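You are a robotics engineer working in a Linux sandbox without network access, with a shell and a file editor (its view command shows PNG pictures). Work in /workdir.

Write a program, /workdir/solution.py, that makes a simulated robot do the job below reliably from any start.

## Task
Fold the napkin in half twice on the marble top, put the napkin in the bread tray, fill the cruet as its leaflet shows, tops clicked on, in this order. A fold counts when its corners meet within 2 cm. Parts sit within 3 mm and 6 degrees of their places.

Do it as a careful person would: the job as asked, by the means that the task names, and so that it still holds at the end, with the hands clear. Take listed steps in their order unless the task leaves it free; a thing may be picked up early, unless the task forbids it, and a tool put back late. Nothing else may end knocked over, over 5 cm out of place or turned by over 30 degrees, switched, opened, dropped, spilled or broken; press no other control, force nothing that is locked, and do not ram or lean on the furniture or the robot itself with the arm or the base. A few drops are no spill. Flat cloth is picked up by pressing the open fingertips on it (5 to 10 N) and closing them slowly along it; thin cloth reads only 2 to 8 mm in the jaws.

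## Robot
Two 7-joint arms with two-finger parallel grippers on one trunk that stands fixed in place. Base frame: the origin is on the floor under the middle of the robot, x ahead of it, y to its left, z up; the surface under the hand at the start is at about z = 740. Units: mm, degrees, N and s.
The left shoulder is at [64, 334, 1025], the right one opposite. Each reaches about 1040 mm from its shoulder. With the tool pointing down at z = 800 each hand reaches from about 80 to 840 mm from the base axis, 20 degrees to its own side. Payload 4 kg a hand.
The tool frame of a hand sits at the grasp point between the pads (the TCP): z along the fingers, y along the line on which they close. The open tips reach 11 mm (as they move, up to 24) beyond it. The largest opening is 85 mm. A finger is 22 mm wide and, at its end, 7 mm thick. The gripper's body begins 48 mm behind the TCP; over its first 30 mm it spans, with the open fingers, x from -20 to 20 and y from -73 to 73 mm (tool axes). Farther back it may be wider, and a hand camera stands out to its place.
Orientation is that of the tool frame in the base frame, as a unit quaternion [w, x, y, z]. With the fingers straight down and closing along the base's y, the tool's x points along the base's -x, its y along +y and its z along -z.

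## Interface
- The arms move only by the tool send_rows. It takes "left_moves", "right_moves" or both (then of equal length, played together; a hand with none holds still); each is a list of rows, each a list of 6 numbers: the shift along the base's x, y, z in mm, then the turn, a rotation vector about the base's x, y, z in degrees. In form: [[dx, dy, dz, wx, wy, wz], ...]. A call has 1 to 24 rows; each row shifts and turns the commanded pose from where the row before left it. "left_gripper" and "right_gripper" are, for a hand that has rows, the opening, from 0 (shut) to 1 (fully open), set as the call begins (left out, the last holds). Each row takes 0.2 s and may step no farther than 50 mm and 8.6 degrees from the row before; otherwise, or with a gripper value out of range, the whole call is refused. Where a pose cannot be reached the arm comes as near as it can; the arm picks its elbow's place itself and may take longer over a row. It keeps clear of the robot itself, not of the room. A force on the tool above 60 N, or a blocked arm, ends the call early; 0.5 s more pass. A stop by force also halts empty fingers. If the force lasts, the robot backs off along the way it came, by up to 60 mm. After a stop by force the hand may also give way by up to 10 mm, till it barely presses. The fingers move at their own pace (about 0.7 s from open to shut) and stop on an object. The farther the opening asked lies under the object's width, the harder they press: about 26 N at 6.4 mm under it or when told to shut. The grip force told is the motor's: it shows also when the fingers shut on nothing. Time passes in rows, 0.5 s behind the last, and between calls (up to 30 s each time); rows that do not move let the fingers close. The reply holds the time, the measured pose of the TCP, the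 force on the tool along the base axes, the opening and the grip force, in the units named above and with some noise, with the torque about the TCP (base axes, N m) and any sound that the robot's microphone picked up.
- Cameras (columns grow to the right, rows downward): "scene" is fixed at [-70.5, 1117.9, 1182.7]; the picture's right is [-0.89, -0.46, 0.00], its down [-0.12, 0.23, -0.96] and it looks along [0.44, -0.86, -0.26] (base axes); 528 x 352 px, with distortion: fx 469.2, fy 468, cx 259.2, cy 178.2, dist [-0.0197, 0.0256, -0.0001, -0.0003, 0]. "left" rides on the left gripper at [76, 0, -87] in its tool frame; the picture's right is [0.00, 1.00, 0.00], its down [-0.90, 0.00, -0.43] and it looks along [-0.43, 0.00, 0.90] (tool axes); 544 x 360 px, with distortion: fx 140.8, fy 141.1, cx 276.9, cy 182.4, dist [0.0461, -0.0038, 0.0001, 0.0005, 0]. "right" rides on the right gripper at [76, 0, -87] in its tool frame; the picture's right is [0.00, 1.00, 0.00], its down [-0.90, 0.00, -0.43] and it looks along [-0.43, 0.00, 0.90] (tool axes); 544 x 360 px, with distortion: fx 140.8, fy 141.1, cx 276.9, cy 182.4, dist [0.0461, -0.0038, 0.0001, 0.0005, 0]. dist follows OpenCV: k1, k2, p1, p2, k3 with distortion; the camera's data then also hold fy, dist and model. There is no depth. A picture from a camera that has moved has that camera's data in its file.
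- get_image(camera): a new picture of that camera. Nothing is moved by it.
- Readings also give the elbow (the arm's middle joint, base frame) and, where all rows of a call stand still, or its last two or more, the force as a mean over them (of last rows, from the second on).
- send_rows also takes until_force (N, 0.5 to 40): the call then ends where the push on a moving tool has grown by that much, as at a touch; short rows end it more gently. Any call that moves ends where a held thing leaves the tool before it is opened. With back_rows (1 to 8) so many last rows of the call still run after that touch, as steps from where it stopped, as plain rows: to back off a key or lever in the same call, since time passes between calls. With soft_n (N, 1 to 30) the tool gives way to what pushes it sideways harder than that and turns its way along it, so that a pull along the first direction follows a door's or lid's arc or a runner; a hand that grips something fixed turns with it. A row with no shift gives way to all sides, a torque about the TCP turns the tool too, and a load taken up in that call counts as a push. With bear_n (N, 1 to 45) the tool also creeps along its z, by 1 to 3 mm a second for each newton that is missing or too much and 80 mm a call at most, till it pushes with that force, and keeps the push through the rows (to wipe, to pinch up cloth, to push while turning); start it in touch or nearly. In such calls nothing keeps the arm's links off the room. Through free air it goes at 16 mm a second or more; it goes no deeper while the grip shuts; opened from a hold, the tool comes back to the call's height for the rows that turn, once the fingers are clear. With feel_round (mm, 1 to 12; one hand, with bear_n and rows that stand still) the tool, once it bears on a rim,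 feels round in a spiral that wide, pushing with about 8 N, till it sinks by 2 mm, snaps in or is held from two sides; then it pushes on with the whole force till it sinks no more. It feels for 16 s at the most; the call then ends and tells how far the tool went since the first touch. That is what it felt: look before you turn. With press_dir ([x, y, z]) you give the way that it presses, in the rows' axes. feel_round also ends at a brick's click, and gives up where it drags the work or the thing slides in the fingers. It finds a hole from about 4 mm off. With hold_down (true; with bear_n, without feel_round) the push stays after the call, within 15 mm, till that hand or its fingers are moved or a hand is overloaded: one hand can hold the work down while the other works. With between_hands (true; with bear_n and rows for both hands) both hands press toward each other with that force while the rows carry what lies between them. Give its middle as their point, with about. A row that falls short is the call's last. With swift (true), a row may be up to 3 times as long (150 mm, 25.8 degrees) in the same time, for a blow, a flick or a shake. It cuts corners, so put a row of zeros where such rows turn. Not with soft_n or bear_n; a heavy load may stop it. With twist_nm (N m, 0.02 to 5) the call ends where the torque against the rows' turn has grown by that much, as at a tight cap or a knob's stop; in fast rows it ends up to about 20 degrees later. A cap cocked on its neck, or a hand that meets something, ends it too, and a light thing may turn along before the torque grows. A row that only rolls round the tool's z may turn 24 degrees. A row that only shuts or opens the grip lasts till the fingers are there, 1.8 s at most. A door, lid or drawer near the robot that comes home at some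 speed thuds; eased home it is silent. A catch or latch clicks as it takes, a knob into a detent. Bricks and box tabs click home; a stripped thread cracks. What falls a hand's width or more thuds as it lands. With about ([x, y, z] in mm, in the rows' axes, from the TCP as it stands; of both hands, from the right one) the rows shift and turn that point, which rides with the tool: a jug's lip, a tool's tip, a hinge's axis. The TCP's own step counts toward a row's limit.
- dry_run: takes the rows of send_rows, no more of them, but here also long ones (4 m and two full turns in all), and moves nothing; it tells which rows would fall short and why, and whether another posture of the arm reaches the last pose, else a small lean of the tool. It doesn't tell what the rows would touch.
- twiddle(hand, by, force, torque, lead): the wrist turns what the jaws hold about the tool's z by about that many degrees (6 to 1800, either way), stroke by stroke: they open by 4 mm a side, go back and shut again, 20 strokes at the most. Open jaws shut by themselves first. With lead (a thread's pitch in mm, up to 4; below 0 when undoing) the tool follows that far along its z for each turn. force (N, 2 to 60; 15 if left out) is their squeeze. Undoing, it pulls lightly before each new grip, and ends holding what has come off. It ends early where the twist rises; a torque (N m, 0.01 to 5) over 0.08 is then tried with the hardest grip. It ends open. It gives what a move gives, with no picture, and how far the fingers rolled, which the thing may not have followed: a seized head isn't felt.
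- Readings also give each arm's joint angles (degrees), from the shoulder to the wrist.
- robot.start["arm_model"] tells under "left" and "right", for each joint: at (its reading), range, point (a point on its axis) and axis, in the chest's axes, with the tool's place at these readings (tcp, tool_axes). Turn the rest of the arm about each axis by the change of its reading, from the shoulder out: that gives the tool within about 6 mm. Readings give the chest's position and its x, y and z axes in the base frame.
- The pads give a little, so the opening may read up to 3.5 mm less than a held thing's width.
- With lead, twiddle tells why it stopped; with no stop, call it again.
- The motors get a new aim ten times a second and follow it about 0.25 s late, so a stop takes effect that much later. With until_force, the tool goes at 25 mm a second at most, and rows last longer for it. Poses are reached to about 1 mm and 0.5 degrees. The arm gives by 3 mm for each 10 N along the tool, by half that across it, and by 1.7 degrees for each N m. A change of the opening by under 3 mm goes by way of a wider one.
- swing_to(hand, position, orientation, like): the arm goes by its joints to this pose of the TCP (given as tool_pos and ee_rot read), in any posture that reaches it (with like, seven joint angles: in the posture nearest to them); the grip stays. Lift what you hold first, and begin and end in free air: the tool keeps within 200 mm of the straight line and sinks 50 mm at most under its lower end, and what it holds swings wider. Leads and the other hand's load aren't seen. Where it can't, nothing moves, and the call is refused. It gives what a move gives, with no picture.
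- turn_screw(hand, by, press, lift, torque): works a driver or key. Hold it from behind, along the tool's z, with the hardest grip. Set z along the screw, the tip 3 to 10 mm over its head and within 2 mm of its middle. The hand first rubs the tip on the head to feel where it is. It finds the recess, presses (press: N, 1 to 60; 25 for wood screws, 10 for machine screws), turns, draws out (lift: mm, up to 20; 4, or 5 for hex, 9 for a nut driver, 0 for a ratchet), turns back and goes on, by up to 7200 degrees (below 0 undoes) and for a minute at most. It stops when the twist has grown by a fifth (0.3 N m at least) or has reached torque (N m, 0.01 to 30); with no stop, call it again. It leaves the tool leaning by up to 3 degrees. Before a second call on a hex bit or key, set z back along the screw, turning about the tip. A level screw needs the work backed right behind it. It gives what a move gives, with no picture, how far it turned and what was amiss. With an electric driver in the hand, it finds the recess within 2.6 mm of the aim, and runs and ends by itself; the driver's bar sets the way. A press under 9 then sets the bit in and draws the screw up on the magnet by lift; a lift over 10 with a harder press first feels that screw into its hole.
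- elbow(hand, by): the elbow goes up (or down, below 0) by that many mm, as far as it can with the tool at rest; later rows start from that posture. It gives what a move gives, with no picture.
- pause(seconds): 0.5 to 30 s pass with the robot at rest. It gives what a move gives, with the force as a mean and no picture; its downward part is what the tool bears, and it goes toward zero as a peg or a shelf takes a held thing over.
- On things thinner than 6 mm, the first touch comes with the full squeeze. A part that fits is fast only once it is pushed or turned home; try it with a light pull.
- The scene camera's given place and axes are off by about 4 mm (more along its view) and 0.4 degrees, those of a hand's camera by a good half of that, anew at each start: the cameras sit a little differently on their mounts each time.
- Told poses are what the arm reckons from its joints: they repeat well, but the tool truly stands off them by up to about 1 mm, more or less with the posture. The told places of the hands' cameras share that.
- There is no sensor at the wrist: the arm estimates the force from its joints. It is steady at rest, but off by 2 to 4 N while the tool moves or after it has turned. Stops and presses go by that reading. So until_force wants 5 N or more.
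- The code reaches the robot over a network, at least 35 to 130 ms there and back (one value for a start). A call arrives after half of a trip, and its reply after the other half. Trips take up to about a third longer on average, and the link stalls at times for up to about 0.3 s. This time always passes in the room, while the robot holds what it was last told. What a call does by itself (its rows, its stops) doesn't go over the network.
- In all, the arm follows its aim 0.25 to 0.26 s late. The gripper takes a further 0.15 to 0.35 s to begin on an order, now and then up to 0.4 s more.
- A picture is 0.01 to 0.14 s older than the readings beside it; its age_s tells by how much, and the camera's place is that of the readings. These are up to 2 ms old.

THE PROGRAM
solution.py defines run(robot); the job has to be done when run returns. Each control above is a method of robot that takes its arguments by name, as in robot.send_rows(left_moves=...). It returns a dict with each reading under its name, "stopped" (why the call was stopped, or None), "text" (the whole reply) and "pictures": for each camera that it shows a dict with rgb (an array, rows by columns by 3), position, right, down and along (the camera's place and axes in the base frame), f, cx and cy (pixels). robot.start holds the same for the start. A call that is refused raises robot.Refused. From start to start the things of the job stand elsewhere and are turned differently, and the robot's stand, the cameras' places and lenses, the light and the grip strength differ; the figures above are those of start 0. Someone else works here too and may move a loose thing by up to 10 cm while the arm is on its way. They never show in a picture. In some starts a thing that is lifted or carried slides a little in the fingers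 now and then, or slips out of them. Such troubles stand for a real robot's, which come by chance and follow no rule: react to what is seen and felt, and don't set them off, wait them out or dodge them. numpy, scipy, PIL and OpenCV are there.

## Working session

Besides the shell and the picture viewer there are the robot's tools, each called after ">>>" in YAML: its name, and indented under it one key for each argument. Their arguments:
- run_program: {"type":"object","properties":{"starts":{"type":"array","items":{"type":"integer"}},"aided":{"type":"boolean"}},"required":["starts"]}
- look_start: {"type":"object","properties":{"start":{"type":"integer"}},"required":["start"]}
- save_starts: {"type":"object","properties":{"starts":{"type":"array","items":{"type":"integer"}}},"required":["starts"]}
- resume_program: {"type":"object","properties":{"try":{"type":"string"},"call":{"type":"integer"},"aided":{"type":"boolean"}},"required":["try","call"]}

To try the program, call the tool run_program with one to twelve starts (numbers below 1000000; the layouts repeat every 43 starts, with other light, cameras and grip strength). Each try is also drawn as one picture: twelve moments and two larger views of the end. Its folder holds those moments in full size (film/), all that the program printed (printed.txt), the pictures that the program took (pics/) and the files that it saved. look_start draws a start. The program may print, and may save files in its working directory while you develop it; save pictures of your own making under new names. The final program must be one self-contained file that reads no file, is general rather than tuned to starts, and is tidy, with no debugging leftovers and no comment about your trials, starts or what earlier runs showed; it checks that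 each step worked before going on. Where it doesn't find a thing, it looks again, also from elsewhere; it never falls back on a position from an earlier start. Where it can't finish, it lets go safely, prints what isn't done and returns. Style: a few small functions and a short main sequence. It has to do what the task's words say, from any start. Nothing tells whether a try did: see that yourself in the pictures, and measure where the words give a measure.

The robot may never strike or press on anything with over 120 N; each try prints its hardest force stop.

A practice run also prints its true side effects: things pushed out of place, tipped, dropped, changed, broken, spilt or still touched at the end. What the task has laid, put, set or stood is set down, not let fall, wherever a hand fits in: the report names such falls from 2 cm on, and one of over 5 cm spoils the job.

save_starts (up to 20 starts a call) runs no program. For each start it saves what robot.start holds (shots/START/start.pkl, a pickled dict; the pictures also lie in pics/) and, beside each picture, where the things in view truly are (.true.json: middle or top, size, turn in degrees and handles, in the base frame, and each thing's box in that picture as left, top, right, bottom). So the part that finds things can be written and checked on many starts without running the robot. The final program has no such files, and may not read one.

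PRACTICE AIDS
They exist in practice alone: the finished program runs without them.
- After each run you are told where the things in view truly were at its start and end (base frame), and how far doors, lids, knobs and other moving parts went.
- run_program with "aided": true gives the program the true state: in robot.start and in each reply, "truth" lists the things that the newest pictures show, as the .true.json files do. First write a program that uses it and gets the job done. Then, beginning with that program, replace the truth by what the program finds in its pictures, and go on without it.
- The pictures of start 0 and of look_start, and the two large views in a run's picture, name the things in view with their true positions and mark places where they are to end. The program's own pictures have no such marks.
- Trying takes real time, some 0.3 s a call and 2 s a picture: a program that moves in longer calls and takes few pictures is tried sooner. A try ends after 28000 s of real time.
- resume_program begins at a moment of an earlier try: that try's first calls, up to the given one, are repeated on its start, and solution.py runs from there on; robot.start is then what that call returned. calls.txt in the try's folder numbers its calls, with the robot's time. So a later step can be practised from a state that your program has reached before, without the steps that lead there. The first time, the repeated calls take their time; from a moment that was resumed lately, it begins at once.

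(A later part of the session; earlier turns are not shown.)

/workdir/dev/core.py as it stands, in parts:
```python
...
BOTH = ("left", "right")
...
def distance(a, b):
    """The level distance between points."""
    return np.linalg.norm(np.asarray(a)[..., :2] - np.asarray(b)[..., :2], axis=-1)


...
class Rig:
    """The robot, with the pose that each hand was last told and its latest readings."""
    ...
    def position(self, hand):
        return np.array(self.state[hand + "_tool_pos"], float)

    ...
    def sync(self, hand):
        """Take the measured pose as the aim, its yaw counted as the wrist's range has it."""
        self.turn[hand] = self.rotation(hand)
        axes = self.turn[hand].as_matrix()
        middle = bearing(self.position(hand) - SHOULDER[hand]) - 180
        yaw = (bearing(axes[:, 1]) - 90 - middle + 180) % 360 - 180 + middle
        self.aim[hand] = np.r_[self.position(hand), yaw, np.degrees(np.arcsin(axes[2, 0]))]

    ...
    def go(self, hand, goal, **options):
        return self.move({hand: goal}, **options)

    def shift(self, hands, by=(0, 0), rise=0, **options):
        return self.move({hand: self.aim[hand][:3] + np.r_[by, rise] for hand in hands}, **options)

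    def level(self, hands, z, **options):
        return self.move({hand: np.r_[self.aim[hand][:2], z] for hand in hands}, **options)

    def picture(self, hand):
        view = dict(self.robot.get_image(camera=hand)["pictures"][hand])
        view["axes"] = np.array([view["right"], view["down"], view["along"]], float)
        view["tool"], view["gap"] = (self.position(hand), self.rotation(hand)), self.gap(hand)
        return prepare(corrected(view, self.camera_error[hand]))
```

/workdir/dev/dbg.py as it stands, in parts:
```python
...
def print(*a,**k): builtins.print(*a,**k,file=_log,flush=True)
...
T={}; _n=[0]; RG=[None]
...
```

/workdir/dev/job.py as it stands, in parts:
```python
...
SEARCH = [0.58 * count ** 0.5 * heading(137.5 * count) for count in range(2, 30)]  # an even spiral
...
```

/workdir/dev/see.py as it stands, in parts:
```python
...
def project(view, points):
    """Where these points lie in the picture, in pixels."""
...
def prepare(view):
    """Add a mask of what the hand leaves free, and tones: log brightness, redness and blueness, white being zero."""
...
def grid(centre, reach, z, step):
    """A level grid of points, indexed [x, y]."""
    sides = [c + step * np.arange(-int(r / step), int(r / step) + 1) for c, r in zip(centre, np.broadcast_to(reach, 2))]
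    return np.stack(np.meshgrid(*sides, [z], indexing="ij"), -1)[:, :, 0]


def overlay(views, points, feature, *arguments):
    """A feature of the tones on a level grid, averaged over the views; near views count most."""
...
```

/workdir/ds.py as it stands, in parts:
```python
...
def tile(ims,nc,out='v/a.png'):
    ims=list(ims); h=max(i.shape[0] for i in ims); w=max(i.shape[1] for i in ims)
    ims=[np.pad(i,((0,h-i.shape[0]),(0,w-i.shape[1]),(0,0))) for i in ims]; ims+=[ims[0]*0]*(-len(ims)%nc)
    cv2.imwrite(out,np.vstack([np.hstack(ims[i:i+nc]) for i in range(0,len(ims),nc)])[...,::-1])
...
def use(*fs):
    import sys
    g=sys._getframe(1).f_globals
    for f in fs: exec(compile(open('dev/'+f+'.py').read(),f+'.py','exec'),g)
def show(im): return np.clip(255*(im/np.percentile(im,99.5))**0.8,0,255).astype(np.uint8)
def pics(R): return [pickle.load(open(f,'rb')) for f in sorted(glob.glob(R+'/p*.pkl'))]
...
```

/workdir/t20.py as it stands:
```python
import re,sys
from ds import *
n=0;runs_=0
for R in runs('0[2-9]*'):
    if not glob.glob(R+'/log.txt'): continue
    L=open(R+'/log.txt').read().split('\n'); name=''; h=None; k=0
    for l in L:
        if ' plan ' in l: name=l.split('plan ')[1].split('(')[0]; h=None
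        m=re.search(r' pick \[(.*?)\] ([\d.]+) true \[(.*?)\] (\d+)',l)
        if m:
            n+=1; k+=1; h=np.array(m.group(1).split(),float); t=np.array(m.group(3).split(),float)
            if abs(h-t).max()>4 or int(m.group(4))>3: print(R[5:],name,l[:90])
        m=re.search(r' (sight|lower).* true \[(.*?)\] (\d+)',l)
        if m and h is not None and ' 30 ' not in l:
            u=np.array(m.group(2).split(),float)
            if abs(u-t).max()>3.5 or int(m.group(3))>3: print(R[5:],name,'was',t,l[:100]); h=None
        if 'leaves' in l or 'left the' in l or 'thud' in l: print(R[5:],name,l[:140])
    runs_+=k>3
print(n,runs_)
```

```bash
cd /workdir && cat dev/dbg.py; cat sm.py; cat t16.py; cat ds.py; cat mk.py; cat ed.py
```

```text
# ---- dev hooks
import pickle,time,functools,os,builtins
_log=open('log.txt','w')
def print(*a,**k): builtins.print(*a,**k,file=_log,flush=True)
np.set_printoptions(precision=1,suppress=True,linewidth=200)
T={}; _n=[0]; RG=[None]
_call,_pic,_init=Rig.call,Rig.picture,Rig.__init__
def note(r):
    for t in r.get('truth') or []: T[t['name']]=t
def call(s,c,**k):
    r=_call(s,c,**k); note(r)
    if r['stopped'] and 'as was asked' not in r['stopped'] and 'it sank' not in r['stopped']: print('  #STOP',r['clock'],r['stopped'][8:130],r['right_tool_pos'])
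    for l in r['text'].split('\n'):
        if not l.startswith(('left','right','clock','chest','truth','stop','hardest','head pan')): print('  #TXT',r['clock'],l[:200])
    return r
def pic(s,h):
    v=_pic(s,h); _n[0]+=1
    pickle.dump(({k:x for k,x in v.items() if k not in('tone','free')},dict(T),h,s.state['clock']),open(f'p{_n[0]:03d}.pkl','wb'))
    return v
class _R:
    def __init__(s,r): s.r=r; s.start=r.start; s.Refused=r.Refused
    def __getattr__(s,n): return getattr(s.r,n)
    def get_image(s,**k): r=s.r.get_image(**k); note(r); return r
def init(s,robot): _init(s,_R(robot)); note(robot.start); RG[0]=s
Rig.call,Rig.picture,Rig.__init__=call,pic,init
def after(name):
    def deco(f):
        g=globals()[name]
        def w(*a,**k):
            r=g(*a,**k)
            try: f(r,*a,**k)
            except Exception as e: print('  #dbg',name,repr(e))
            return r
        globals()[name]=w
    return deco
def now(): return '%3d p%02d'%(RG[0].state['clock'],_n[0])
def tc(n): return np.array(T[n]['centre']) if n in T else np.full(3,np.nan)
def own(): return np.array(T['napkin']['own_corners'])
def naperr(turn,pairs):
    if 'napkin' not in T: return ''
    c=own(); M=np.array([np.r_[heading(turn),0],np.r_[heading(turn+90),0],UP])
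    return [np.round(M@(c[i]-c[j])).astype(int).tolist() for i,j in pairs],'max',int(max(np.linalg.norm(c[i]-c[j]) for i,j in (pairs if len(pairs)==2 else [(i,j) for i in range(4) for j in range(i)]))),T['napkin']['top_z'],T['napkin']['lies_open']
P4=((1,2),(0,2),(3,2))
@after('calibrate')
def _(r,views,sightings,known=None): print(now(),'cal',np.round(r,2).tolist(),'nan',int(np.isnan(sightings).sum()/3))
@after('take_stock')
def _(r,scene,views): print(now(),'survey',[('%.1f'%distance(scene.loose[p],tc(p.name)) if p in scene.loose else p.name) for p in VESSELS+TOPS if p not in scene.seated],'stand %.1f'%distance(scene.wells.mean(0),tc('cruet stand')))
@after('overview')
def _(r,rig,scene,hand): print(now(),'overview',hand,'sides',distance(scene.napkin,np.roll(scene.napkin,-1,0)),'turn %.1f'%scene.napkin_turn)
@after('pinch')
def _(r,rig,poses,*a): print(now(),'pinch',r,[rig.gap(h) for h in poses])
@after('fold')
def _(r,rig,scene,way,pull=0): print(now(),'FOLD pull',pull,*naperr(scene.napkin_turn,((0,3),(1,2)) if way.turn==0 else P4))
@after('draw_into_tray')
def _(r,rig,scene): print(now(),'TRAY',rig.aim['left'][3:],*naperr(rig.aim['left'][3]+135,P4),'off',tc('napkin')[:2]-tc('bread tray')[:2])
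@after('find_tray')
def _(r,rig,scene): print(now(),'tray',r[0]-tc('bread tray')[:2],(r[1]-T['tray']['yaw']+45)%90-45 if T else '')
@after('plan')
def _(r,scene,part,goal,spared): print(now(),'plan',part.name,r,'room %.0f %.0f'%(best_yaw(scene,part,scene.loose[part],r[0],spared)[0],best_yaw(scene,part,goal,r[0],spared)[0]))
@after('pinpoint')
def _(r,view,part,foot,reach=8):
    if reach<10: print('     pin',part.name,'%.2f'%match([view],part,foot,reach,.4)[1].max(),None if r is None else (r[:2]-foot[:2],(r-tc(part.name))[:2] if part.name in T else ''))
@after('pick')
def _(r,rig,scene,part,*a): PART[0]=part; print(now(),'pick',r,rig.gap('right'),*inhand(rig,part))
PART=[None]
def inhand(rig,part):
    if part.name not in T: return ''
    t=T[part.name]; return 'true',rig.rotation('right').inv().apply(tc(part.name)-t['size'][2]/2*UP-rig.position('right')),t['tilt']
@after('sight')
def _(r,rig,scene,part): print(now(),'sight',*inhand(rig,part))
@after('lower')
def _(r,rig,scene,point,spot,force): print(now(),'lower',r,force,offset(rig,point,spot),rig.state['right_contact_force'],*inhand(rig,PART[0]))
@after('insert')
def _(r,rig,scene,part,held,foot): print(now(),'insert',r,offset(rig,held,foot),*inhand(rig,part))
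@after('click')
def _(r,rig,scene,part,foot,snaps): t=T[part.name]; print(now(),'PRESS' if rig.gap('right')<5 else 'click',r,t['foot_top_z'],t['tilt'])
@after('let_go')
def _(r,rig,scene,part):
    if part.name in T: t=T[part.name]; print(now(),'LEFT',part.name,t['centre'],t['foot_top_z'],t['tilt'])
@after('fit')
def _(r,rig,scene,part): print(now(),'FIT',part.name,r)
START=int(os.getcwd().split('start')[-1].split('_')[0])
_tr=open('trace.txt','w'); _call2=Rig.call; _k=[0]
def call2(s,c,**k):
    r=_call2(s,c,**k)
    h='right' if 'right_moves' in k or k.get('hand')=='right' else 'left'
    builtins.print('%.1f'%r['clock'],c[:5],h[0],len(k.get(h+'_moves',[])),{a:b for a,b in k.items() if not a.endswith(('moves','hand','like','position','orientation'))},np.array(r[h+'_tool_pos']),s.aim.get(h,np.zeros(5))[3:],'F',np.array(r[h+'_contact_force']),'E',np.array(r[h+'_elbow']).astype(int),'J',np.array(r[h+'_joint angles']).astype(int),'g',r[h+'_finger_gap'],(r['stopped'] or '')[:110],file=_tr,flush=True)
    return r
Rig.call=call2

@after('find_square')
def _(r,views,centre,reach,z,*a):
    if z==TRAY_TOP and np.all(np.array(reach)==110): print(now(),'RELOOK %.2f'%r[1],r[0]-tc('bread tray')[:2])
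@after('tray_gap')
def _(r,*a): print(now(),'gap %.0f'%r)
import sys,re
from ds import *
for R in [r for p in sys.argv[1:] for r in runs(p+'_*')]:
    t=open(R+'/log.txt').read()
    L=t.split('\n'); n=int(R.split('start')[1])
    print('== %d L%d'%(n,n%43),'folds',[re.search(r'max (\d+)',l).group(1) for l in L if ' FOLD ' in l or ' TRAY ' in l],'off',[l.split('off')[1] for l in L if ' TRAY ' in l],'gap',[l.split()[-1] for l in L if ' gap ' in l],'pins',sum(' pinch ' in l for l in L),'snaps',t.count('snap'),'surveys',t.count(' survey '))
    last=''
    for l in L:
        if ' plan ' in l: last=l.split('plan')[1]
        if re.search(r'False|None|PRESS|Not done|#STOP|#dbg',l) or ('#TXT' in l and 'snap' not in l): print('   ',l.strip()[:130],'<'+last[:40] if 'FIT' in l or 'PRESS' in l else '')
import re,sys
from ds import *
for R in [r for p in sys.argv[2:] for r in runs(p+'_*')]:
    L=open(R+'/log.txt').read().split('\n'); TR=open(R+'/trace.txt').read().split('\n')[:-1]
    name=''
    for i,l in enumerate(L):
        if ' plan ' in l: name=l.split('plan ')[1]
        if ' insert ' in l and sys.argv[1] in name:
            j=max(k for k in range(i) if ' sight ' in L[k]); t0=float(L[j].split()[0]); t1=float(l.split()[0])+1
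            pr=[np.array([float(x) for x in re.search(r'\} \[(.*?)\]',q).group(1).split()]) for q in TR if t0<float(q.split()[0])<t1 and "'until_force': 6}" in q]
            pins=[re.findall(r'array\(\[(.*?)\]',q)[-1].replace(' ','') for q in L[j-5:j] if ' pin ' in q and 'array' in q]
            print(R[6:].replace('_start',' '),name.split(')')[0][-18:].split('(')[1].replace(' ',''),l.split()[3],'n',len(pr),'last',(pr[-1]-pr[0]).round(1),'pins',pins[-2:],'snap' if any('snap' in q for q in L[j:i]) else '')
            if len(pr)>12 and sys.argv[1]=='cap': print('      ',' '.join('%.1f,%.1f'%tuple((p-pr[0])[:2]) for p in pr))
import pickle,glob,numpy as np,cv2
exec(open('dev/core.py').read())
np.set_printoptions(precision=1,suppress=True,linewidth=200)
def loadrun(R):
    L=[pickle.load(open(f,'rb')) for f in sorted(glob.glob(R+'/p*.pkl'))]
    return [l[0] for l in L],L[-1][1]
def runs(pat): return sorted(glob.glob('runs/'+pat),key=lambda r:(r[:8],int(r.split('start')[1])))
def tile(ims,nc,out='v/a.png'):
    ims=list(ims); h=max(i.shape[0] for i in ims); w=max(i.shape[1] for i in ims)
    ims=[np.pad(i,((0,h-i.shape[0]),(0,w-i.shape[1]),(0,0))) for i in ims]; ims+=[ims[0]*0]*(-len(ims)%nc)
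    cv2.imwrite(out,np.vstack([np.hstack(ims[i:i+nc]) for i in range(0,len(ims),nc)])[...,::-1])
NAMES=['cheese pot','chilli pot','salt shaker','oil bottle','cheese pot lid','chilli pot lid','shaker top','bottle cap']
def use(*fs):
    import sys
    g=sys._getframe(1).f_globals
    for f in fs: exec(compile(open('dev/'+f+'.py').read(),f+'.py','exec'),g)
def show(im): return np.clip(255*(im/np.percentile(im,99.5))**0.8,0,255).astype(np.uint8)
def pics(R): return [pickle.load(open(f,'rb')) for f in sorted(glob.glob(R+'/p*.pkl'))]
def surveys(prepare,corrected,pats=('023_*','024_*')):
    X=np.load('v/cal.npy'); seen=set()
    for pat in pats:
        for R in runs(pat):
            s=R.split('start')[1]
            if s in seen: continue
            seen.add(s); L=pics(R)
            k=[int(l.split()[1][1:]) for l in open(R+('/log.txt' if glob.glob(R+'/log.txt') else '/printed.txt')) if ' survey ' in l][0]
            yield R[5:],[prepare(l[0]) for l in L[k-6:k]],L[k-1][1]
    for i,R in enumerate(runs('021*')):
        if R.split('start')[1] in seen: continue
        V,T=loadrun(R); yield R[5:],[prepare(corrected(v,X[i])) for v in V[3:]],T
import sys
open('solution.py','w').write('\n\n'.join(open('dev/'+f+'.py').read().rstrip('\n')+'\n' for f in sys.argv[1:]))
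def edit(f,pairs):
    f='dev/'+f+'.py'; s=open(f).read()
    for a,b in pairs:
        if isinstance(a,tuple):
            i=s.index(a[0]); j=s.index(a[1],i); s=s[:i]+b+s[j:]
        else:
            assert s.count(a)==1,(a,s.count(a)); s=s.replace(a,b)
    open(f,'w').write(s)
```

```bash
cd /workdir && python3 t16.py lid 046; python3 t16.py top 046; python3 t16.py cap 046; ls runs | tail -20
```

```text
46 83 -15,-92,-305 True n 15 last [-1.  -2.  -6.2] pins ['1.8,2.', '0.5,1.1'] 
46 83 0,-152,-129 True n 1 last [0. 0. 0.] pins ['1.6,0.9', '1.4,1.5'] 
46 430 0,-148,-130 True n 1 last [0. 0. 0.] pins ['0.7,-0.2', '0.7,0.8'] 
46 430 0,-149,-129 True n 1 last [0. 0. 0.] pins ['0.8,-0.5', '0.7,0.8'] 
46 431 0,-149,-118 True n 2 last [ 0.3  0.1 -6.1] pins ['0.4,0.6', '-0.4,1.6'] 
46 431 0,-148,-116 True n 1 last [0. 0. 0.] pins ['0.6,0.2', '0.7,0.8'] 
46 432 8,-133,-146 True n 1 last [0. 0. 0.] pins ['-0.2,-0.6', '-0.,0.2'] 
46 432 0,-149,-141 True n 1 last [0. 0. 0.] pins ['0.8,0.2', '-0.9,-0.2'] 
46 433 0,-149,-162 False n 29 last [ 2.6  1.9 -0.3] pins ['1.2,0.6', '0.1,0.8'] 
46 433 0,-149,-162 False n 29 last [ 2.7  1.8 -0.2] pins ['1.3,0.1', '-0.1,1.9'] 
46 433 0,-149,-162 False n 29 last [2.6 1.4 0.1] pins ['1.2,0.4', '0.4,2.2'] 
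46 433 0,-149,-162 True n 10 last [ 1.2 -1.5 -6.9] pins ['1.7,0.3', '0.1,2.'] 
46 433 -8,-91,-76 True n 1 last [0. 0. 0.] pins ['1.,0.8', '0.,1.5'] 
46 434 0,-148,-145 True n 1 last [0. 0. 0.] pins ['-0.,-0.9', '-0.1,0.1'] 
46 434 0,-144,-234 True n 1 last [0. 0. 0.] pins ['0.3,-0.9', '-0.5,-0.8'] 
46 435 0,-151,-135 True n 1 last [0. 0. 0.] pins ['1.6,0.4', '0.1,1.6'] 
46 435 -22,-107,-47 False n 29 last [ 3.4  1.6 -0.2] pins ['1.8,2.3', '0.6,2.2'] 
46 435 -22,-107,-47 True n 4 last [-0.8  0.3 -6.7] pins ['1.4,1.5', '1.,1.8'] 
46 436 0,-151,-126 True n 13 last [ 1.6 -0.9 -6.7] pins ['1.2,0.8', '-0.5,0.8'] 
46 436 0,-150,-133 True n 2 last [ 0.9 -0.1 -6.6] pins ['0.6,0.1', '0.,0.8'] 
46 83 -8,-152,-309 True n 4 last [-0.5 -0.4 -7.6] pins ['1.1,1.3', '0.7,1.5'] snap
46 430 -15,-136,-309 True n 1 last [0. 0. 0.] pins ['0.4,0.2', '-0.1,0.6'] snap
46 431 0,-152,-119 True n 1 last [0. 0. 0.] pins ['0.6,0.6', '0.2,0.4'] snap
46 432 8,-152,-151 True n 3 last [ 0.1  1.5 -8. ] pins ['-0.3,-0.6', '-0.9,0.2'] snap
46 433 -8,-150,-84 True n 2 last [ 0.2 -1.5 -7.9] pins ['0.6,0.6', '-0.2,0.4'] snap
46 434 0,-152,-232 True n 2 last [ 0.  -1.4 -4.9] pins ['0.6,-1.5', '-0.2,-0.6'] snap
46 435 0,-141,-134 True n 1 last [0. 0. 0.] pins ['0.4,0.6', '1.1,1.6'] snap
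46 436 0,-151,-128 True n 5 last [ 0.8 -0.3 -8.4] pins ['1.3,0.6', '-0.4,-0.2'] snap
46 83 -8,-152,-304 True n 4 last [ -1.   -0.3 -10.3] pins ['0.8,0.7', '1.,1.5'] 
46 430 0,-150,-148 True n 1 last [0. 0. 0.] pins ['1.,-0.4', '0.9,0.3'] 
46 431 0,-148,-152 True n 1 last [0. 0. 0.] pins ['0.3,0.3', '1.,0.7'] 
46 432 0,-151,-155 True n 1 last [0. 0. 0.] pins ['0.7,0.', '0.4,-0.2'] 
46 433 0,-148,-148 True n 4 last [ -1.3  -0.3 -10.7] pins ['1.1,0.2', '1.4,0.9'] 
46 434 0,-181,-136 True n 1 last [0. 0. 0.] pins ['-0.2,-1.6', '-0.2,-0.2'] 
46 435 0,-129,-128 True n 1 last [0. 0. 0.] pins ['1.3,2.', '1.3,1.2'] 
46 436 0,-152,-180 True n 5 last [  1.4  -1.1 -10.5] pins ['1.5,1.3', '0.4,0.3'] 
041_start32
042_start32
043_start22
044_start20
045_start161
045_start20
045_start76
045_start77
045_start78
045_start79
045_start83
045_start85
046_start430
046_start431
046_start432
046_start433
046_start434
046_start435
046_start436
046_start83
```

```bash
cd /workdir && grep -n "cheese pot lid" -A14 runs/046_start433/log.txt | sed -n 1,75p | cut -c1-170
```

```text
67:362 p52 plan cheese pot lid (0, -149, -162) room 50 16
68:     pin cheese pot lid 0.69 (array([0.9, 0.1]), array([0.9, 1.1]))
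69:     pin cheese pot lid 0.71 (array([ 0.3, -0.5]), array([1.2, 0.6]))
70-378 p54 pick [ 0.   0.  22.4] 40.7 true [-0.9  0.4 22.7] 0
71-     pin cheese pot 0.45 (array([0.7, 1. ]), array([0.1, 0.8]))
72-380 p55 sight true [-1.5 -0.2 23.3] 0
73-387 p55 lower True 6 [0.2 0.  8.6] [0.0, -0.7, 0.7] true [-1.1 -0.5 23. ] 0
74-476 p55 insert False [2.9 1.9 8.3] true [-0.8 -0.6 22.7] 0
75-490 p55 lower True 9 [0.1 0.3 0.4] [-0.9, -1.0, 0.5] true [-1.1 -0.4 22.8] 0
76:495 p55 LEFT cheese pot lid [432.0, -430.0, 747.0] [740.0, 754.0] 0
77:495 p55 FIT cheese pot lid False
78-505 p61 survey ['1.8', '2.5', '1.4', '1.4'] stand 0.5
79:505 p61 plan cheese pot lid (0, -149, -162) room 51 16
80:     pin cheese pot lid 0.67 (array([ 0.1, -1.3]), array([1.1, 0.2]))
81:     pin cheese pot lid 0.69 (array([ 0.3, -0.1]), array([1.3, 0.1]))
82-524 p63 pick [ 0.4 -0.  22.5] 40.7 true [-0.7 -0.5 22.7] 0
83-     pin cheese pot 0.45 (array([1.5, 1. ]), array([-0.1,  1.9]))
84-526 p64 sight true [-0.7 -0.2 22.5] 0
85-533 p64 lower True 6 [ 0.5 -0.   8.2] [1.1, 0.9, 0.0] true [-1.1  0.4 22.7] 0
86-621 p64 insert False [3.  1.7 8. ] true [-0.6  0.2 22.5] 1
87-634 p64 lower True 9 [ 0.7 -0.2  0.1] [-0.2, -1.1, 1.6] true [-0.3 -0.1 22.6] 0
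88:638 p64 LEFT cheese pot lid [433.0, -429.0, 747.0] [740.0, 754.0] 0
89:638 p64 FIT cheese pot lid False
90-649 p70 survey ['0.5', '2.5', '1.4', '1.4'] stand 0.5
91:649 p70 plan cheese pot lid (0, -149, -162) room 51 16
92:     pin cheese pot lid 0.67 (array([0.6, 0.2]), array([0.6, 0.7]))
93:     pin cheese pot lid 0.69 (array([ 0.6, -0.3]), array([1.2, 0.4]))
94-668 p72 pick [ 0.5 -0.  23.3] 40.7 true [-0.6  0.2 23.8] 0
95-     pin cheese pot 0.47 (array([2. , 1.3]), array([0.4, 2.2]))
96-670 p73 sight true [-0.5 -0.  23.2] 0
97-677 p73 lower True 6 [-0.  -0.4  8.1] [0.6, 0.0, 1.6] true [-1.   0.3 23.4] 0
98-765 p73 insert False [2.7 1.  8.2] true [-0.6 -0.1 23.5] 1
99-777 p73 lower True 9 [-0.3  0.   0.4] [0.3, -1.0, 1.6] true [-1.1 -0.4 23.7] 0
100:781 p73 LEFT cheese pot lid [431.0, -429.0, 747.0] [740.0, 754.0] 0
101:781 p73 FIT cheese pot lid False
102-791 p79 survey ['2.1', '2.5', '1.4', '1.4'] stand 1.1
103:791 p79 plan cheese pot lid (0, -149, -162) room 50 16
104:     pin cheese pot lid 0.67 (array([ 0.6, -1.4]), array([1.1, 0.6]))
105:     pin cheese pot lid 0.71 (array([ 0.6, -0.3]), array([1.7, 0.3]))
106-810 p81 pick [-0.   0.  22.3] 40.7 true [-1.8  0.  23.1] 0
107-     pin cheese pot 0.46 (array([2.7, 1.1]), array([0.1, 2. ]))
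108-811 p82 sight true [-2.3 -0.5 23.6] 0
109-818 p82 lower True 6 [0.2 0.5 8.7] [-0.1, 1.5, 0.4] true [-1.4  0.1 23. ] 0
110-846 p82 insert True [ 1.4 -1.   1.8] true [-1.7  0.5 23.1] 0
111-  #TXT 848.8 heard: snap
112:853 p82 LEFT cheese pot lid [589.0, -454.0, 799.0] [792.0, 806.0] 0
113-853 p82 click True [792.0, 806.0] 0
114:853 p82 FIT cheese pot lid True
115-853 p82 plan chilli pot lid (-8, -91, -76) room 10 15
116-     pin chilli pot lid 0.80 (array([-1.7, -0.1]), array([0.3, 1.4]))
117-     pin chilli pot lid 0.65 (array([ 0.7, -0.6]), array([1. , 0.8]))
118-869 p84 pick [ 1.2 -0.  23.5] 40.7 true [ 0.9 -0.2 23.9] 0
119-     pin chilli pot 0.64 (array([0.7, 1.3]), array([0. , 1.5]))
120-871 p85 sight true [ 1.2  0.  24. ] 0
121-878 p85 lower True 6 [ 0.1 -0.2  1.7] [-1.6, -0.4, -0.3] true [ 1.1 -0.2 24.2] 0
122-878 p85 insert True [ 0.1 -0.2  1.7] true [ 1.1 -0.2 24.2] 0
123-  #TXT 880.9 heard: snap
124-886 p85 LEFT chilli pot lid [618.0, -394.0, 799.0] [792.0, 806.0] 0
125-886 p85 click True [792.0, 806.0] 0
126-886 p85 FIT chilli pot lid True
127-886 p85 plan shaker top (-8, -150, -84) room 86 9
128-     pin shaker top 0.44 (array([-0.4,  0.7]), array([0.6, 1.7]))
```

```bash
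cd /workdir && python3 - <<'E'
import re
L=open('runs/046_start433/log.txt').read().split('\n')
i=[k for k,l in enumerate(L) if ' plan cheese pot lid' in l][0]
j=[k for k in range(i,len(L)) if ' sight ' in L[k]][0]
t0=float(L[j].split()[0])
for q in open('runs/046_start433/trace.txt'):
    t=float(q.split()[0])
    if t0<t<t0+60 and 'until_force' in q: print(q[:q.index(' E ')], q.split(' g ')[1][:60].strip())
E
```

```text
383.7 send_ r 4 {'until_force': 12} [ 586.2 -451.9  841.4] [-162.    0.] F [ 1.8 -0.1 -1.2] 40.7
387.6 send_ r 16 {'until_force': 6} [ 587.3 -452.1  823. ] [-162.    0.] F [ 0.  -0.7  0.7] 40.7 stopped in row 12 (right hand): the force on the tool c
390.8 send_ r 10 {'until_force': 6} [ 587.9 -452.8  822.6] [-162.1   -0.2] F [0.9 0.1 2.6] 40.7 stopped in row 5 (right hand): the force on the tool ch
393.9 send_ r 10 {'until_force': 6} [ 587.7 -450.9  823. ] [-162.1   -0.3] F [ 0.4 -0.5 -0.1] 40.7 stopped in row 5 (right hand): the force on the tool ch
397.1 send_ r 10 {'until_force': 6} [ 586.  -452.2  823.1] [-162.1   -0.2] F [1.1 0.1 0.8] 40.7 stopped in row 5 (right hand): the force on the tool ch
400.3 send_ r 10 {'until_force': 6} [ 588.3 -453.6  823.1] [-162.1   -0.2] F [ 0.4  0.2 -1.2] 40.7 stopped in row 5 (right hand): the force on the tool ch
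403.3 send_ r 10 {'until_force': 6} [ 587.1 -450.6  822.8] [-162.1   -0.4] F [-0.5  2.4 -0.3] 40.7 stopped in row 4 (right hand): the force on the tool ch
406.6 send_ r 10 {'until_force': 6} [ 586.9 -453.2  822.3] [-162.1   -0.3] F [ 0.9 -0.5 -0.1] 40.7 stopped in row 5 (right hand): the force on the tool ch
409.6 send_ r 10 {'until_force': 6} [ 588.2 -451.5  823.5] [-162.1    0.1] F [ 0.  -0.5  1. ] 40.7 stopped in row 4 (right hand): the force on the tool ch
412.6 send_ r 10 {'until_force': 6} [ 586.2 -451.6  823.2] [-162.1   -0.2] F [ 0.1 -0.6  1. ] 40.7 stopped in row 4 (right hand): the force on the tool ch
415.7 send_ r 10 {'until_force': 6} [ 587.6 -453.6  822.3] [-162.1   -0.2] F [ 1.  -1.1  0.3] 40.7 stopped in row 5 (right hand): the force on the tool ch
418.9 send_ r 10 {'until_force': 6} [ 588.3 -450.7  823. ] [-162.2    0.1] F [-0.4  0.5  1.2] 40.7 stopped in row 5 (right hand): the force on the tool ch
422.1 send_ r 10 {'until_force': 6} [ 586.  -452.4  823. ] [-162.1   -0.2] F [ 1.2 -2.3  1.5] 40.7 stopped in row 5 (right hand): the force on the tool ch
425.4 send_ r 10 {'until_force': 6} [ 589.1 -452.9  822.2] [-162.2    0.1] F [ 2.1  0.2 -0.7] 40.7 stopped in row 6 (right hand): the force on the tool ch
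428.3 send_ r 10 {'until_force': 6} [ 586.4 -450.   824.5] [-162.2    0.1] F [ 1.6  0.8 -0.8] 40.7 stopped in row 4 (right hand): the force on the tool ch
431.8 send_ r 10 {'until_force': 6} [ 586.8 -454.3  823.4] [-162.1    0.3] F [ 0.9 -2.1 -0.2] 40.7 stopped in row 6 (right hand): the force on the tool ch
435.1 send_ r 10 {'until_force': 6} [ 589.1 -451.2  823. ] [-162.1    0.1] F [0.5 0.8 0.6] 40.7 stopped in row 5 (right hand): the force on the tool ch
438.2 send_ r 10 {'until_force': 6} [ 584.9 -451.7  822.7] [-162.1    0.1] F [-0.2  0.2  0.1] 40.7 stopped in row 5 (right hand): the force on the tool ch
```

```bash
cd /workdir && python3 - <<'E'
import re,numpy as np
np.set_printoptions(precision=1,suppress=True,linewidth=200)
TR=open('runs/046_start433/trace.txt').read().split('\n')[:-1]
for t0,t1 in ((380,477),(526,622),(670,766),(811,847),(847,853)):
    pr=np.array([[float(x) for x in re.search(r'\} \[(.*?)\]',q).group(1).split()] for q in TR if t0<float(q.split()[0])<t1 and ("'until_force': 6}" in q or "'until_force': 15" in q)])
    print(t0,' '.join('%.1f,%.1f,%.1f'%tuple(p-[588,-453,823]) for p in pr))
E
```

```text
380 -0.7,0.9,0.0 -0.1,0.2,-0.4 -0.3,2.1,0.0 -2.0,0.8,0.1 0.3,-0.6,0.1 -0.9,2.4,-0.2 -1.1,-0.2,-0.7 0.2,1.5,0.5 -1.8,1.4,0.2 -0.4,-0.6,-0.7 0.3,2.3,0.0 -2.0,0.6,0.0 1.1,0.1,-0.8 -1.6,3.0,1.5 -1.2,-1.3,0.4 1.1,1.8,0.0 -3.1,1.3,-0.3 0.7,-1.0,-0.2 -0.5,3.7,-0.1 -2.6,-1.0,0.1 1.8,1.1,-0.3 -3.2,2.5,-0.3 0.2,-1.9,-0.1 0.8,3.0,-0.3 -3.6,0.0,-0.3 1.6,-0.2,-0.1 -1.9,3.9,-0.2 -1.3,-2.2,0.0 1.9,2.8,-0.3
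526 -0.1,0.6,-0.3 0.1,0.0,-0.8 0.1,1.5,-0.3 -1.0,0.2,-0.6 1.0,-0.2,-0.8 -0.1,2.3,-0.4 -0.3,-0.4,-0.2 0.9,1.0,-0.5 -1.8,1.3,-0.4 0.5,-1.4,-0.5 1.2,2.2,-0.2 -2.3,-0.1,-0.5 1.3,-0.1,-0.6 -0.4,2.3,-0.4 -0.9,-1.1,-0.3 1.6,1.5,-0.5 -2.3,1.4,-0.3 1.7,-0.9,-0.8 -0.3,2.6,-0.5 -1.9,-0.9,-0.5 2.7,0.7,-0.4 -2.1,2.1,-0.3 0.5,-2.3,-0.3 1.2,3.4,-0.4 -3.0,-0.6,-0.4 2.2,-0.4,-0.7 -1.0,3.1,-0.4 -0.9,-2.1,-0.5 2.6,2.4,-0.5
670 0.0,0.6,0.4 0.5,-0.3,0.7 0.4,0.8,0.6 -1.1,0.9,0.5 1.0,0.4,0.6 -0.4,1.7,0.9 -0.3,-0.7,0.5 0.8,0.9,0.7 -1.1,1.2,0.4 1.0,-0.7,0.5 0.4,2.4,0.7 -1.3,-0.4,0.5 0.8,0.5,0.8 -0.4,1.7,0.4 0.0,-1.1,0.5 0.7,1.9,0.6 -1.3,0.7,0.5 1.6,-0.6,0.3 -0.4,2.6,0.8 -1.3,-1.2,0.7 1.9,1.2,0.6 -1.6,1.5,0.5 0.5,-2.3,0.6 1.1,3.3,0.5 -2.8,-0.1,0.4 2.5,-0.9,0.4 -0.6,3.9,0.6 -1.1,-2.4,0.5 2.6,2.0,0.5
811 1.3,1.5,0.0 1.5,0.4,-0.3 1.7,2.3,-0.4 0.6,1.3,-0.1 2.2,0.4,-0.5 0.7,3.4,-0.3 1.1,0.3,-0.1 2.6,1.4,-0.2 -0.3,2.6,-0.3 2.5,0.0,-6.9
847 2.7,0.1,-8.1
```

```bash
cd /workdir && sed -n '/^def insert/,/^def fit/p' dev/job4.py; cat dev/x6.py; cat dev/x5.py; grep -n "" runs/046_start433/calls.txt | awk '$0 ~ /38[0-9]\./' | head; head -3 runs/046_start433/calls.txt
```

```text
def insert(rig, scene, part, held, foot):
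    """Set a held part on its seat, feeling round for the way in. True if it has gone in."""
    snaps = rig.snaps
    if not lower(rig, scene, held, foot, 6):
        return False
    centre = rig.aim["right"][:2].copy()
    for aside in SEARCH:
        if offset(rig, held, foot)[2] < 9:
            break
        rig.shift(["right"], rise=4)
        rig.go("right", centre + aside)
        rig.shift(["right"], rise=-22, step=2.3, until_force=6)
    if part in TOPS or offset(rig, held, foot)[2] > 4:
        rig.shift(["right"], rows=2, feel_round=4, bear_n=22 if part in TOPS else 10, press_dir=[0, 0, -1])
    return rig.snaps > snaps or offset(rig, held, foot)[2] < (4 if part in TOPS else 9)


def press(rig, scene, part, foot):
    """Press a top home with the shut fingertips. True if it is down."""
    tips, top = tip_length(0) * UP, foot + UP * (part.height + 11 * abs(np.sin(np.radians(rig.aim["right"][4]))))
    rig.shift(["right"], rows=3, gap=0)
    down = lower(rig, scene, tips, top, 30) and abs(offset(rig, tips, top)[2]) < 4
    rig.shift(["right"], rise=20, rows=2)
    return down


def fit(rig, scene, part):
def run(robot):
    rig=Rig(robot)
    for h in BOTH: rig.sync(h)
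    scene=Scene.__new__(Scene); rig.picture('left'); scene.front=T['marble top']['top'][0]-350 if 'marble top' in T else 293; scene.wall=-500
    scene.napkin=np.tile(tc('napkin')[:2],(4,1)); scene.napkin_turn=0
    overview(rig,scene,'left')
    print('before',naperr(scene.napkin_turn,P4))
    c=own()[2,:2]
    for z in ZS:
        way=heading(scene.napkin_turn-45)
        rig.go('left',np.r_[c-85*way,860,scene.napkin_turn-135,0],gap=0)
        rig.level(['left'],z+tip_length(0),step=20)
        rig.shift(['left'],100*way,step=8); f=rig.state['left_contact_force']
        rig.level(['left'],860)
        rig.picture('left')
        print(z,naperr(scene.napkin_turn,P4),own()[2,:2]-c,f,rig.position('left')-rig.aim['left'][:3])
ZS=(750,748,746,744)
def run(robot):
    rig=Rig(robot)
    for h in BOTH: rig.sync(h)
    scene=Scene.__new__(Scene); rig.picture('left'); scene.front=T['marble top']['top'][0]-350 if 'marble top' in T else 293; scene.wall=-500
    scene.napkin=np.tile(tc('napkin')[:2],(4,1)); scene.napkin_turn=0
    overview(rig,scene,'left')
    print('before',naperr(scene.napkin_turn,P4))
    put_in_tray(rig,scene)
226:226 380.8 s send_rows
227:227 380.8 s get_image
228:228 382.3 s send_rows
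229:229 383.7 s send_rows
230:230 384.7 s send_rows
231:231 387.6 s send_rows
232:232 388.4 s send_rows
233:233 389.2 s send_rows
1 12.5 s swing_to
2 24.9 s swing_to
3 25.0 s get_image
```

```bash
cd /workdir && cat > dev/x7.py <<'E'
def run(robot):
    rig=Rig(robot)
    for h in BOTH: rig.sync(h)
    R=['right']; c=rig.aim['right'].copy()
    def info():
        rig.picture('right'); t=T['cheese pot']; l=T['cheese pot lid']
        return t['centre'],t['tilt'],t.get('yaw'),l['centre'],l['tilt'],l.get('yaw')
    builtins.print(c,info(),T['cheese pot'],T['cheese pot lid'])
    def tap(p):
        rig.level(R,c[2]+4); rig.go('right',np.r_[p,c[2]+4,yaw,0])
        rig.shift(R,rise=-22,step=2.3,until_force=6)
        return rig.position('right')-c[:3]
    for yaw in (c[3],c[3]+11):
        for k,a in enumerate([np.zeros(2)]+SEARCH):
            d=tap(c[:2]+a)
            if d[2]<-3: builtins.print('yaw',yaw,'hit',k,d,info()); break
        else: builtins.print('yaw',yaw,'miss')
    yaw=c[3]
    for a in ((0,0),(-1,1),(-1,-2),(0,2)):
        d=tap(c[:2]+a); t0=rig.state['clock']
        rig.shift(R,rows=2,feel_round=4,bear_n=9,press_dir=[0,0,-1])
        builtins.print('feel',a,d,rig.position('right')-c[:3],rig.state['clock']-t0,rig.state['stopped'],rig.snaps,info())
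        if rig.snaps: break
E
python3 mk.py core see job dbg x7
```

```text
(no output)
```

>>> resume_program:
  try: "046_start433"
  call: 231
  aided: true

```text
start 433: the program ran to its end; ended at 495 s after 53 calls; force stops 0; side effects: cr cheese is still touched; cr cheese lid is still touched; picture: runs/047_start433/film.png
truly, at the start (base frame, mm): napkin middle [501.0, -22.0, 741.0], its own corners [[326.0, 85.0, 741.0], [384.0, -191.0, 741.0], [677.0, -138.0, 741.0], [615.0, 153.0, 741.0]], 100% lying open; marble top top [593.0, -65.0, 740.0], turned -90.0 degrees; tray top [642.0, 278.0, 745.0], turned -111.0 degrees; cruet stand middle [631.0, -440.0, 751.0], turned -118.0 degrees; oil bottle middle [435.0, -299.0, 791.0], turned 156.0 degrees; salt shaker middle [504.0, -381.0, 775.0], turned -85.0 degrees; chilli pot middle [503.0, -480.0, 767.0], turned 72.0 degrees; cheese pot middle [333.0, -359.0, 767.0], turned 81.0 degrees; bottle cap middle [309.0, -236.0, 748.0], turned -29.0 degrees; shaker top middle [507.0, -218.0, 749.0], turned -152.0 degrees; chilli pot lid middle [362.0, -487.0, 747.0], turned -51.0 degrees; cheese pot lid middle [433.0, -431.0, 747.0], turned -102.0 degrees; bread tray middle [642.0, 278.0, 757.0], turned -111.0 degrees
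truly, at the end (base frame, mm): napkin middle [649.0, 288.0, 748.0], its own corners [[559.0, 242.0, 750.0], [562.0, 246.0, 746.0], [562.0, 245.0, 746.0], [561.0, 239.0, 752.0]], 25% lying open; marble top top [593.0, -65.0, 740.0], turned -90.0 degrees; tray top [645.0, 284.0, 745.0], turned -110.0 degrees; cruet stand middle [631.0, -438.0, 751.0], turned -118.0 degrees; oil bottle middle [676.0, -426.0, 797.0], turned 146.0 degrees; salt shaker middle [644.0, -484.0, 781.0], turned -20.0 degrees; chilli pot middle [618.0, -393.0, 773.0], turned 54.0 degrees; cheese pot middle [584.0, -453.0, 773.0], turned 96.0 degrees; bottle cap middle [309.0, -236.0, 748.0], turned -29.0 degrees; shaker top middle [507.0, -218.0, 749.0], turned -152.0 degrees; chilli pot lid middle [362.0, -487.0, 747.0], turned -51.0 degrees; cheese pot lid middle [575.0, -447.0, 807.0], turned -113.0 degrees; label middle [538.0, 498.0, 816.0], turned -90.0 degrees; cruet leaflet middle [829.0, -250.0, 873.0], turned -90.0 degrees; bread tray middle [645.0, 284.0, 757.0], turned -110.0 degrees; label feeder middle [591.0, 498.0, 777.0], turned -90.0 degrees
truly, parts that move: mailer right inner wall turns from 90 (shut) to 0 (open) degrees: 0 at the start, 0 to 0 on the way, 0 at the end; mailer right lid wing turns from 90 (shut) to 0 (open) degrees: 0 at the start, 0 to 0 on the way, 0 at the end
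[ 587.2 -452.   823.  -162.1   -0.2] ([587.0, -453.0, 773.0], 0, 80.0, [586.0, -452.0, 807.0], 0, -115.0) {'name': 'cheese pot', 'centre': [587.0, -453.0, 773.0], 'size': [40.0, 40.0, 54.0], 'yaw': 80.0, 'tilt': 0, 'foot_top_z': [746.0, 800.0]} {'name': 'cheese pot lid', 'centre': [586.0, -452.0, 807.0], 'size': [41.0, 41.0, 14.0], 'yaw': -115.0, 'tilt': 0, 'foot_top_z': [800.0, 814.0]}
yaw -162.05458177629214 hit 4 [ 1.2 -1.3 -6.7] ([587.0, -453.0, 773.0], 0, 80.0, [587.0, -453.0, 800.0], 0, -115.0)
yaw -151.05458177629214 hit 4 [ 0.9 -0.4 -6.7] ([587.0, -453.0, 773.0], 0, 79.0, [587.0, -453.0, 800.0], 0, -104.0)
feel (0, 0) [-0.3 -0.2  0.1] [ 2.9  0.2 -6.7] 9.199999999999989 stopped in row 2 (right hand): it sank and bears again, or is held from two sides; the commanded pose is now the measured one 0 ([588.0, -453.0, 773.0], 1, 85.0, [589.0, -452.0, 801.0], 1, -115.0)
feel (-1, 1) [-0.2  1.5  0.4] [-5.3  8.7 -1. ] 17.19999999999999 None 0 ([586.0, -451.0, 773.0], 0, 92.0, [581.0, -444.0, 807.0], 2, -115.0)
feel (-1, -2) [-0.8  2.4  0.6] [-5.4  6.6 -0.9] 17.19999999999999 None 0 ([586.0, -453.0, 773.0], 0, 94.0, [581.0, -446.0, 807.0], 2, -114.0)
feel (0, 2) [-2.6  4.5 -0.4] [-11.1   5.8  -1.3] 17.19999999999999 None 0 ([584.0, -453.0, 773.0], 0, 96.0, [575.0, -447.0, 807.0], 4, -113.0)
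```

```bash
cd /workdir && ls runs/045_start76 | grep -v "^p[0-9]" ; cat runs/045_start76/printed.txt | tail -5; grep -n "salt shaker" -A12 runs/045_start76/log.txt | sed -n 1,60p | cut -c1-200; python3 t20.py 2>&1 | tail -20
```

```text
calls.txt
film
film.png
log.txt
pics
printed.txt
solution.py
trace.txt
42:279 p42 plan salt shaker (0, -152, -226) room 26 21
43:     pin salt shaker 0.66 (array([-0.6, -0.4]), array([ 0.4, -0.4]))
44:     pin salt shaker 0.70 (array([ 0.8, -0.3]), array([ 1.2, -0.8]))
45-292 p44 pick [ 0.1  0.  52.3] 0.0 true [ 24.7  81.8 207.9] 86
46:294 p44 LEFT salt shaker [493.0, -411.0, 760.0] [733.0, 787.0] 90
47:294 p44 FIT salt shaker False
48:305 p50 survey ['salt shaker', '1.5', '0.7', '1.6', '0.5', '2.2'] stand 1.1
49:319 p56 survey ['salt shaker', '1.5', '0.7', '1.6', '0.5', '1.1'] stand 1.1
50:336 p62 survey ['salt shaker', '1.5', '0.7', '1.8', '0.5', '1.1'] stand 1.1
51:350 p68 survey ['salt shaker', '0.0', '0.7', '1.8', '0.5', '1.1'] stand 1.1
52:367 p74 survey ['salt shaker', '1.5', '0.7', '1.8', '0.5', '1.1'] stand 1.1
53:384 p80 survey ['salt shaker', '1.5', '0.7', '1.8', '0.5', '1.1'] stand 1.1
54:Not done: filling the cruet (the salt shaker is not in its place)
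035_start26 cheese pot lid  was [ 4.4 -0.2 26.3] 440 p68 lower True 6 [ 0.2 -0.5  4.1] [1.2, -0.7, -1.1] true [ 3.6 -0.3 22.8] 4
035_start41 oil bottle  127 p25 pick [ 0.3 -0.  62.2] 18.0 true [  2.8  -1.2 119.6] 1
035_start41 shaker top  was [ 1.5 -0.4 22.4] 594 p84 lower True 6 [ 0.6 -0.   8.1] [1.5, -0.4, -0.6] true [ 2.4 -0.  22.4] 4
041_start20 shaker top  479 p66 pick [ 2.9 -0.  24.9] 40.8 true [-2.7 -0.1 26.8] 0
041_start20 shaker top  532 p69 pick [ 2.5  0.  23.2] 40.8 true [-5.9  0.1 26.1] 30
041_start20 shaker top  was [-5.9  0.1 26.1] 541 p69 lower True 9 [ 0.3 -0.1  8.9] [-0.5, 0.1, 1.3] true [-6.5  0.1 26.5] 27
041_start20 shaker top  577 p77 pick [ 2.8 -0.  25.2] 40.8 true [-3.8  0.4 27.8] 0
041_start32 shaker top  was [ 2.   0.5 24.3] 434 p57 lower True 6 [0.6 0.5 7.1] [0.7, -1.5, -0.1] true [ 1.9  0.3 23.2] 4
045_start76 salt shaker  292 p44 pick [ 0.1  0.  52.3] 0.0 true [ 24.7  81.8 207.9] 86
045_start78 cheese pot lid  was [-2.6  0.5 24.3] 364 p52 lower True 6 [ 0.1 -0.2  8. ] [1.6, -0.3, 1.8] true [-2.7  0.5 23.7] 4
045_start83 chilli pot  was [-3.9  1.  40.8] 240 p42 lower True 9 [-0.5  0.6  5.7] [0.0, -1.1, -0.8] true [-3.8  1.1 46.2] 0
045_start85 chilli pot lid  was [-1.8  0.2 22.4] 530 p80 lower True 9 [0.6 0.  1.1] [0.7, 0.5, 1.4] true [-1.2 -0.3 20.5] 5
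046_start83 chilli pot lid  was [-1.2 -0.3 21.9] 592 p75 sight true [-2.   0.3 17.6] 0
046_start432 cheese pot    #STOP 305.9 in row 4 (right hand): the held thing left the tool; the commanded pose is now the measured one [555.7, -522.9, 860.4]
046_start432 cheese pot  305 p53 pick [ 8.7  0.  43.2] 0.0 true [ 28.6   4.6 117. ] 0
046_start434 chilli pot    #STOP 240.2 in row 1 (right hand): the held thing left the tool; the commanded pose is now the measured one [504.3, -305.7, 860.8]
046_start434 chilli pot  240 p41 pick [ 0.1  0.  41.4] 0.0 true [ -0.2  12.5 120.8] 0
046_start434 shaker top  was [ 0.4 -0.7 23.5] 429 p65 lower True 6 [0.8 0.6 8. ] [-1.3, 0.0, 0.8] true [ 0.3 -0.2 23.9] 5
046_start436 chilli pot  was [-1.6  0.1 41.4] 373 p63 lower True 6 [ 0.2 -0.1  6. ] [0.9, -0.3, 0.1] true [-1.5 -0.8 47.2] 0
390 42
```

View /workdir/runs/045_start76/film.png

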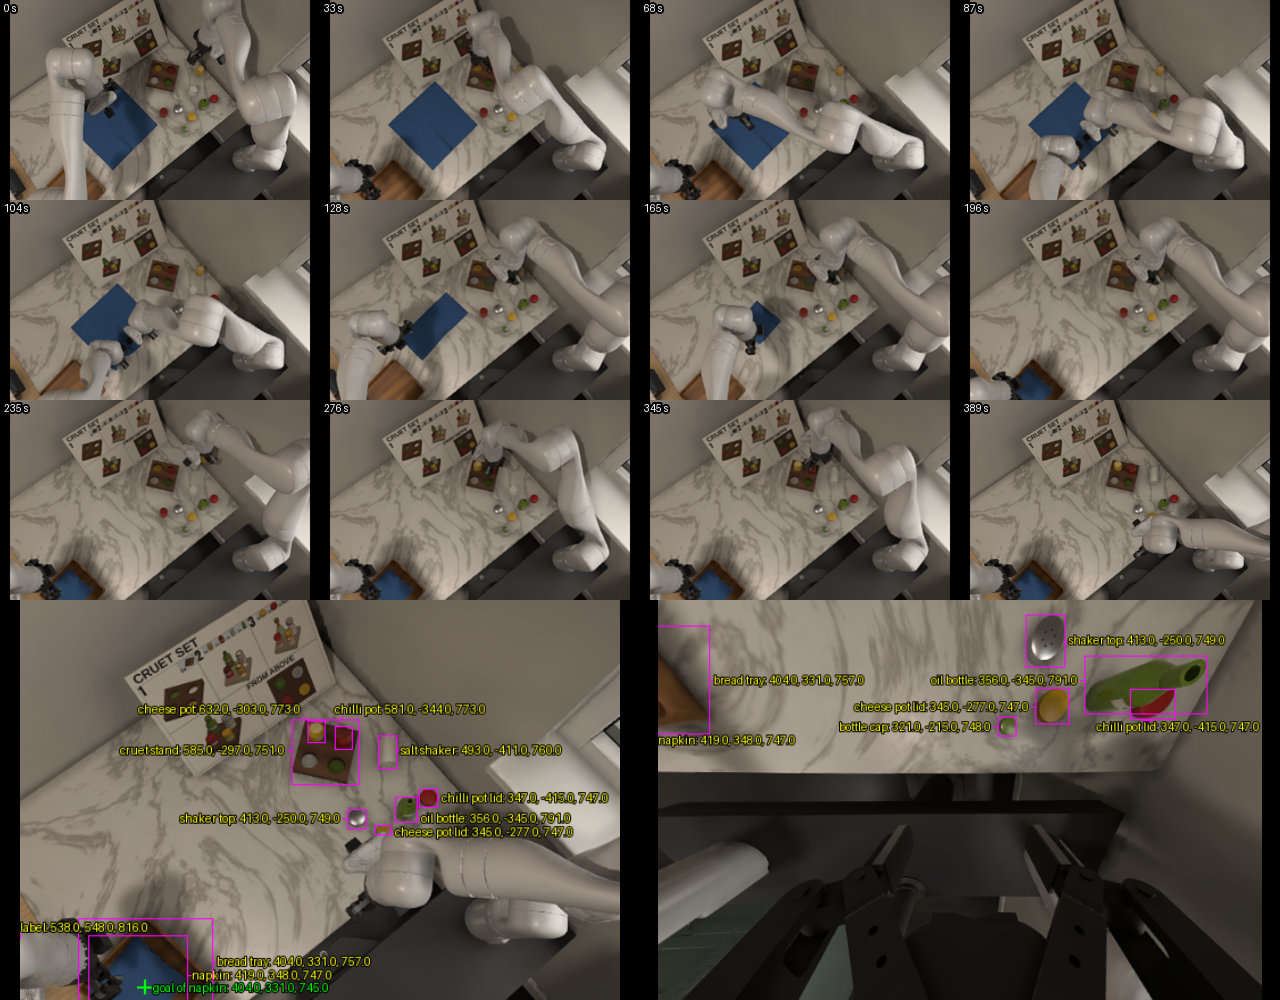

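```bash
cd /workdir && cat > t21.py <<'E'
from ds import *
use('core','see')
ims=[]
for R,ks,name in (('runs/045_start76',range(45,51),'salt shaker'),('runs/034_start19',None,'cheese pot')):
    L=pics(R)
    if ks is None:
        print([ (i+1,l[3]) for i,l in enumerate(L) if 270<l[3]<300]); ks=[i+1 for i,l in enumerate(L) if l[3]>274][:6]
    V=[prepare(L[k-1][0]) for k in ks]; t=L[ks[-1]-1][1][name]; print(t)
    P=grid(t['centre'][:2],110,760,1)
    ov=np.dstack([overlay(V,P,lambda tone:np.exp(tone[...,0]+[tone[...,1]*2/3-tone[...,2]/3,-tone[...,1]/3-tone[...,2]/3,tone[...,2]*2/3-tone[...,1]/3][c])) for c in range(3)])
    e=abs(overlay(V,P,edges,1))
    near=sorted(V,key=lambda v:distance(v['position'],t['centre']))[:2]
    for v in near:
        c=project(v,np.array(t['centre'])).astype(int); im=np.pad(show(v['rgb']),((60,60),(60,60),(0,0)))[c[1]:c[1]+120,c[0]:c[0]+120]; ims.append(cv2.resize(im,(300,300),interpolation=cv2.INTER_CUBIC))
    ims+=[cv2.resize(show(ov)[::-1,::-1],(300,300)),cv2.resize(show(np.dstack([e]*3))[::-1,::-1],(300,300))]
tile(ims,4)
E
python3 t21.py
```

```text
{'name': 'salt shaker', 'centre': [493.0, -411.0, 760.0], 'size': [40.0, 40.0, 70.0], 'yaw': 46.0, 'tilt': 90, 'foot_top_z': [733.0, 787.0]}Traceback (most recent call last):
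  File "/workdir/t21.py", line 14, in <module>
    c=project(v,np.array(t['centre'])).astype(int); im=np.pad(show(v['rgb']),((60,60),(60,60),(0,0)))[c[1]:c[1]+120,c[0]:c[0]+120]; ims.append(cv2.resize(im,(300,300),interpolation=cv2.INTER_CUBIC))
                                                                                                                                               ~~~~~~~~~~^^^^^^^^^^^^^^^^^^^^^^^^^^^^^^^^^^^^^^^^^^^^
cv2.error: OpenCV(4.12.0) /io/opencv/modules/imgproc/src/resize.cpp:4208: error: (-215:Assertion failed) !ssize.empty() in function 'resize'
```

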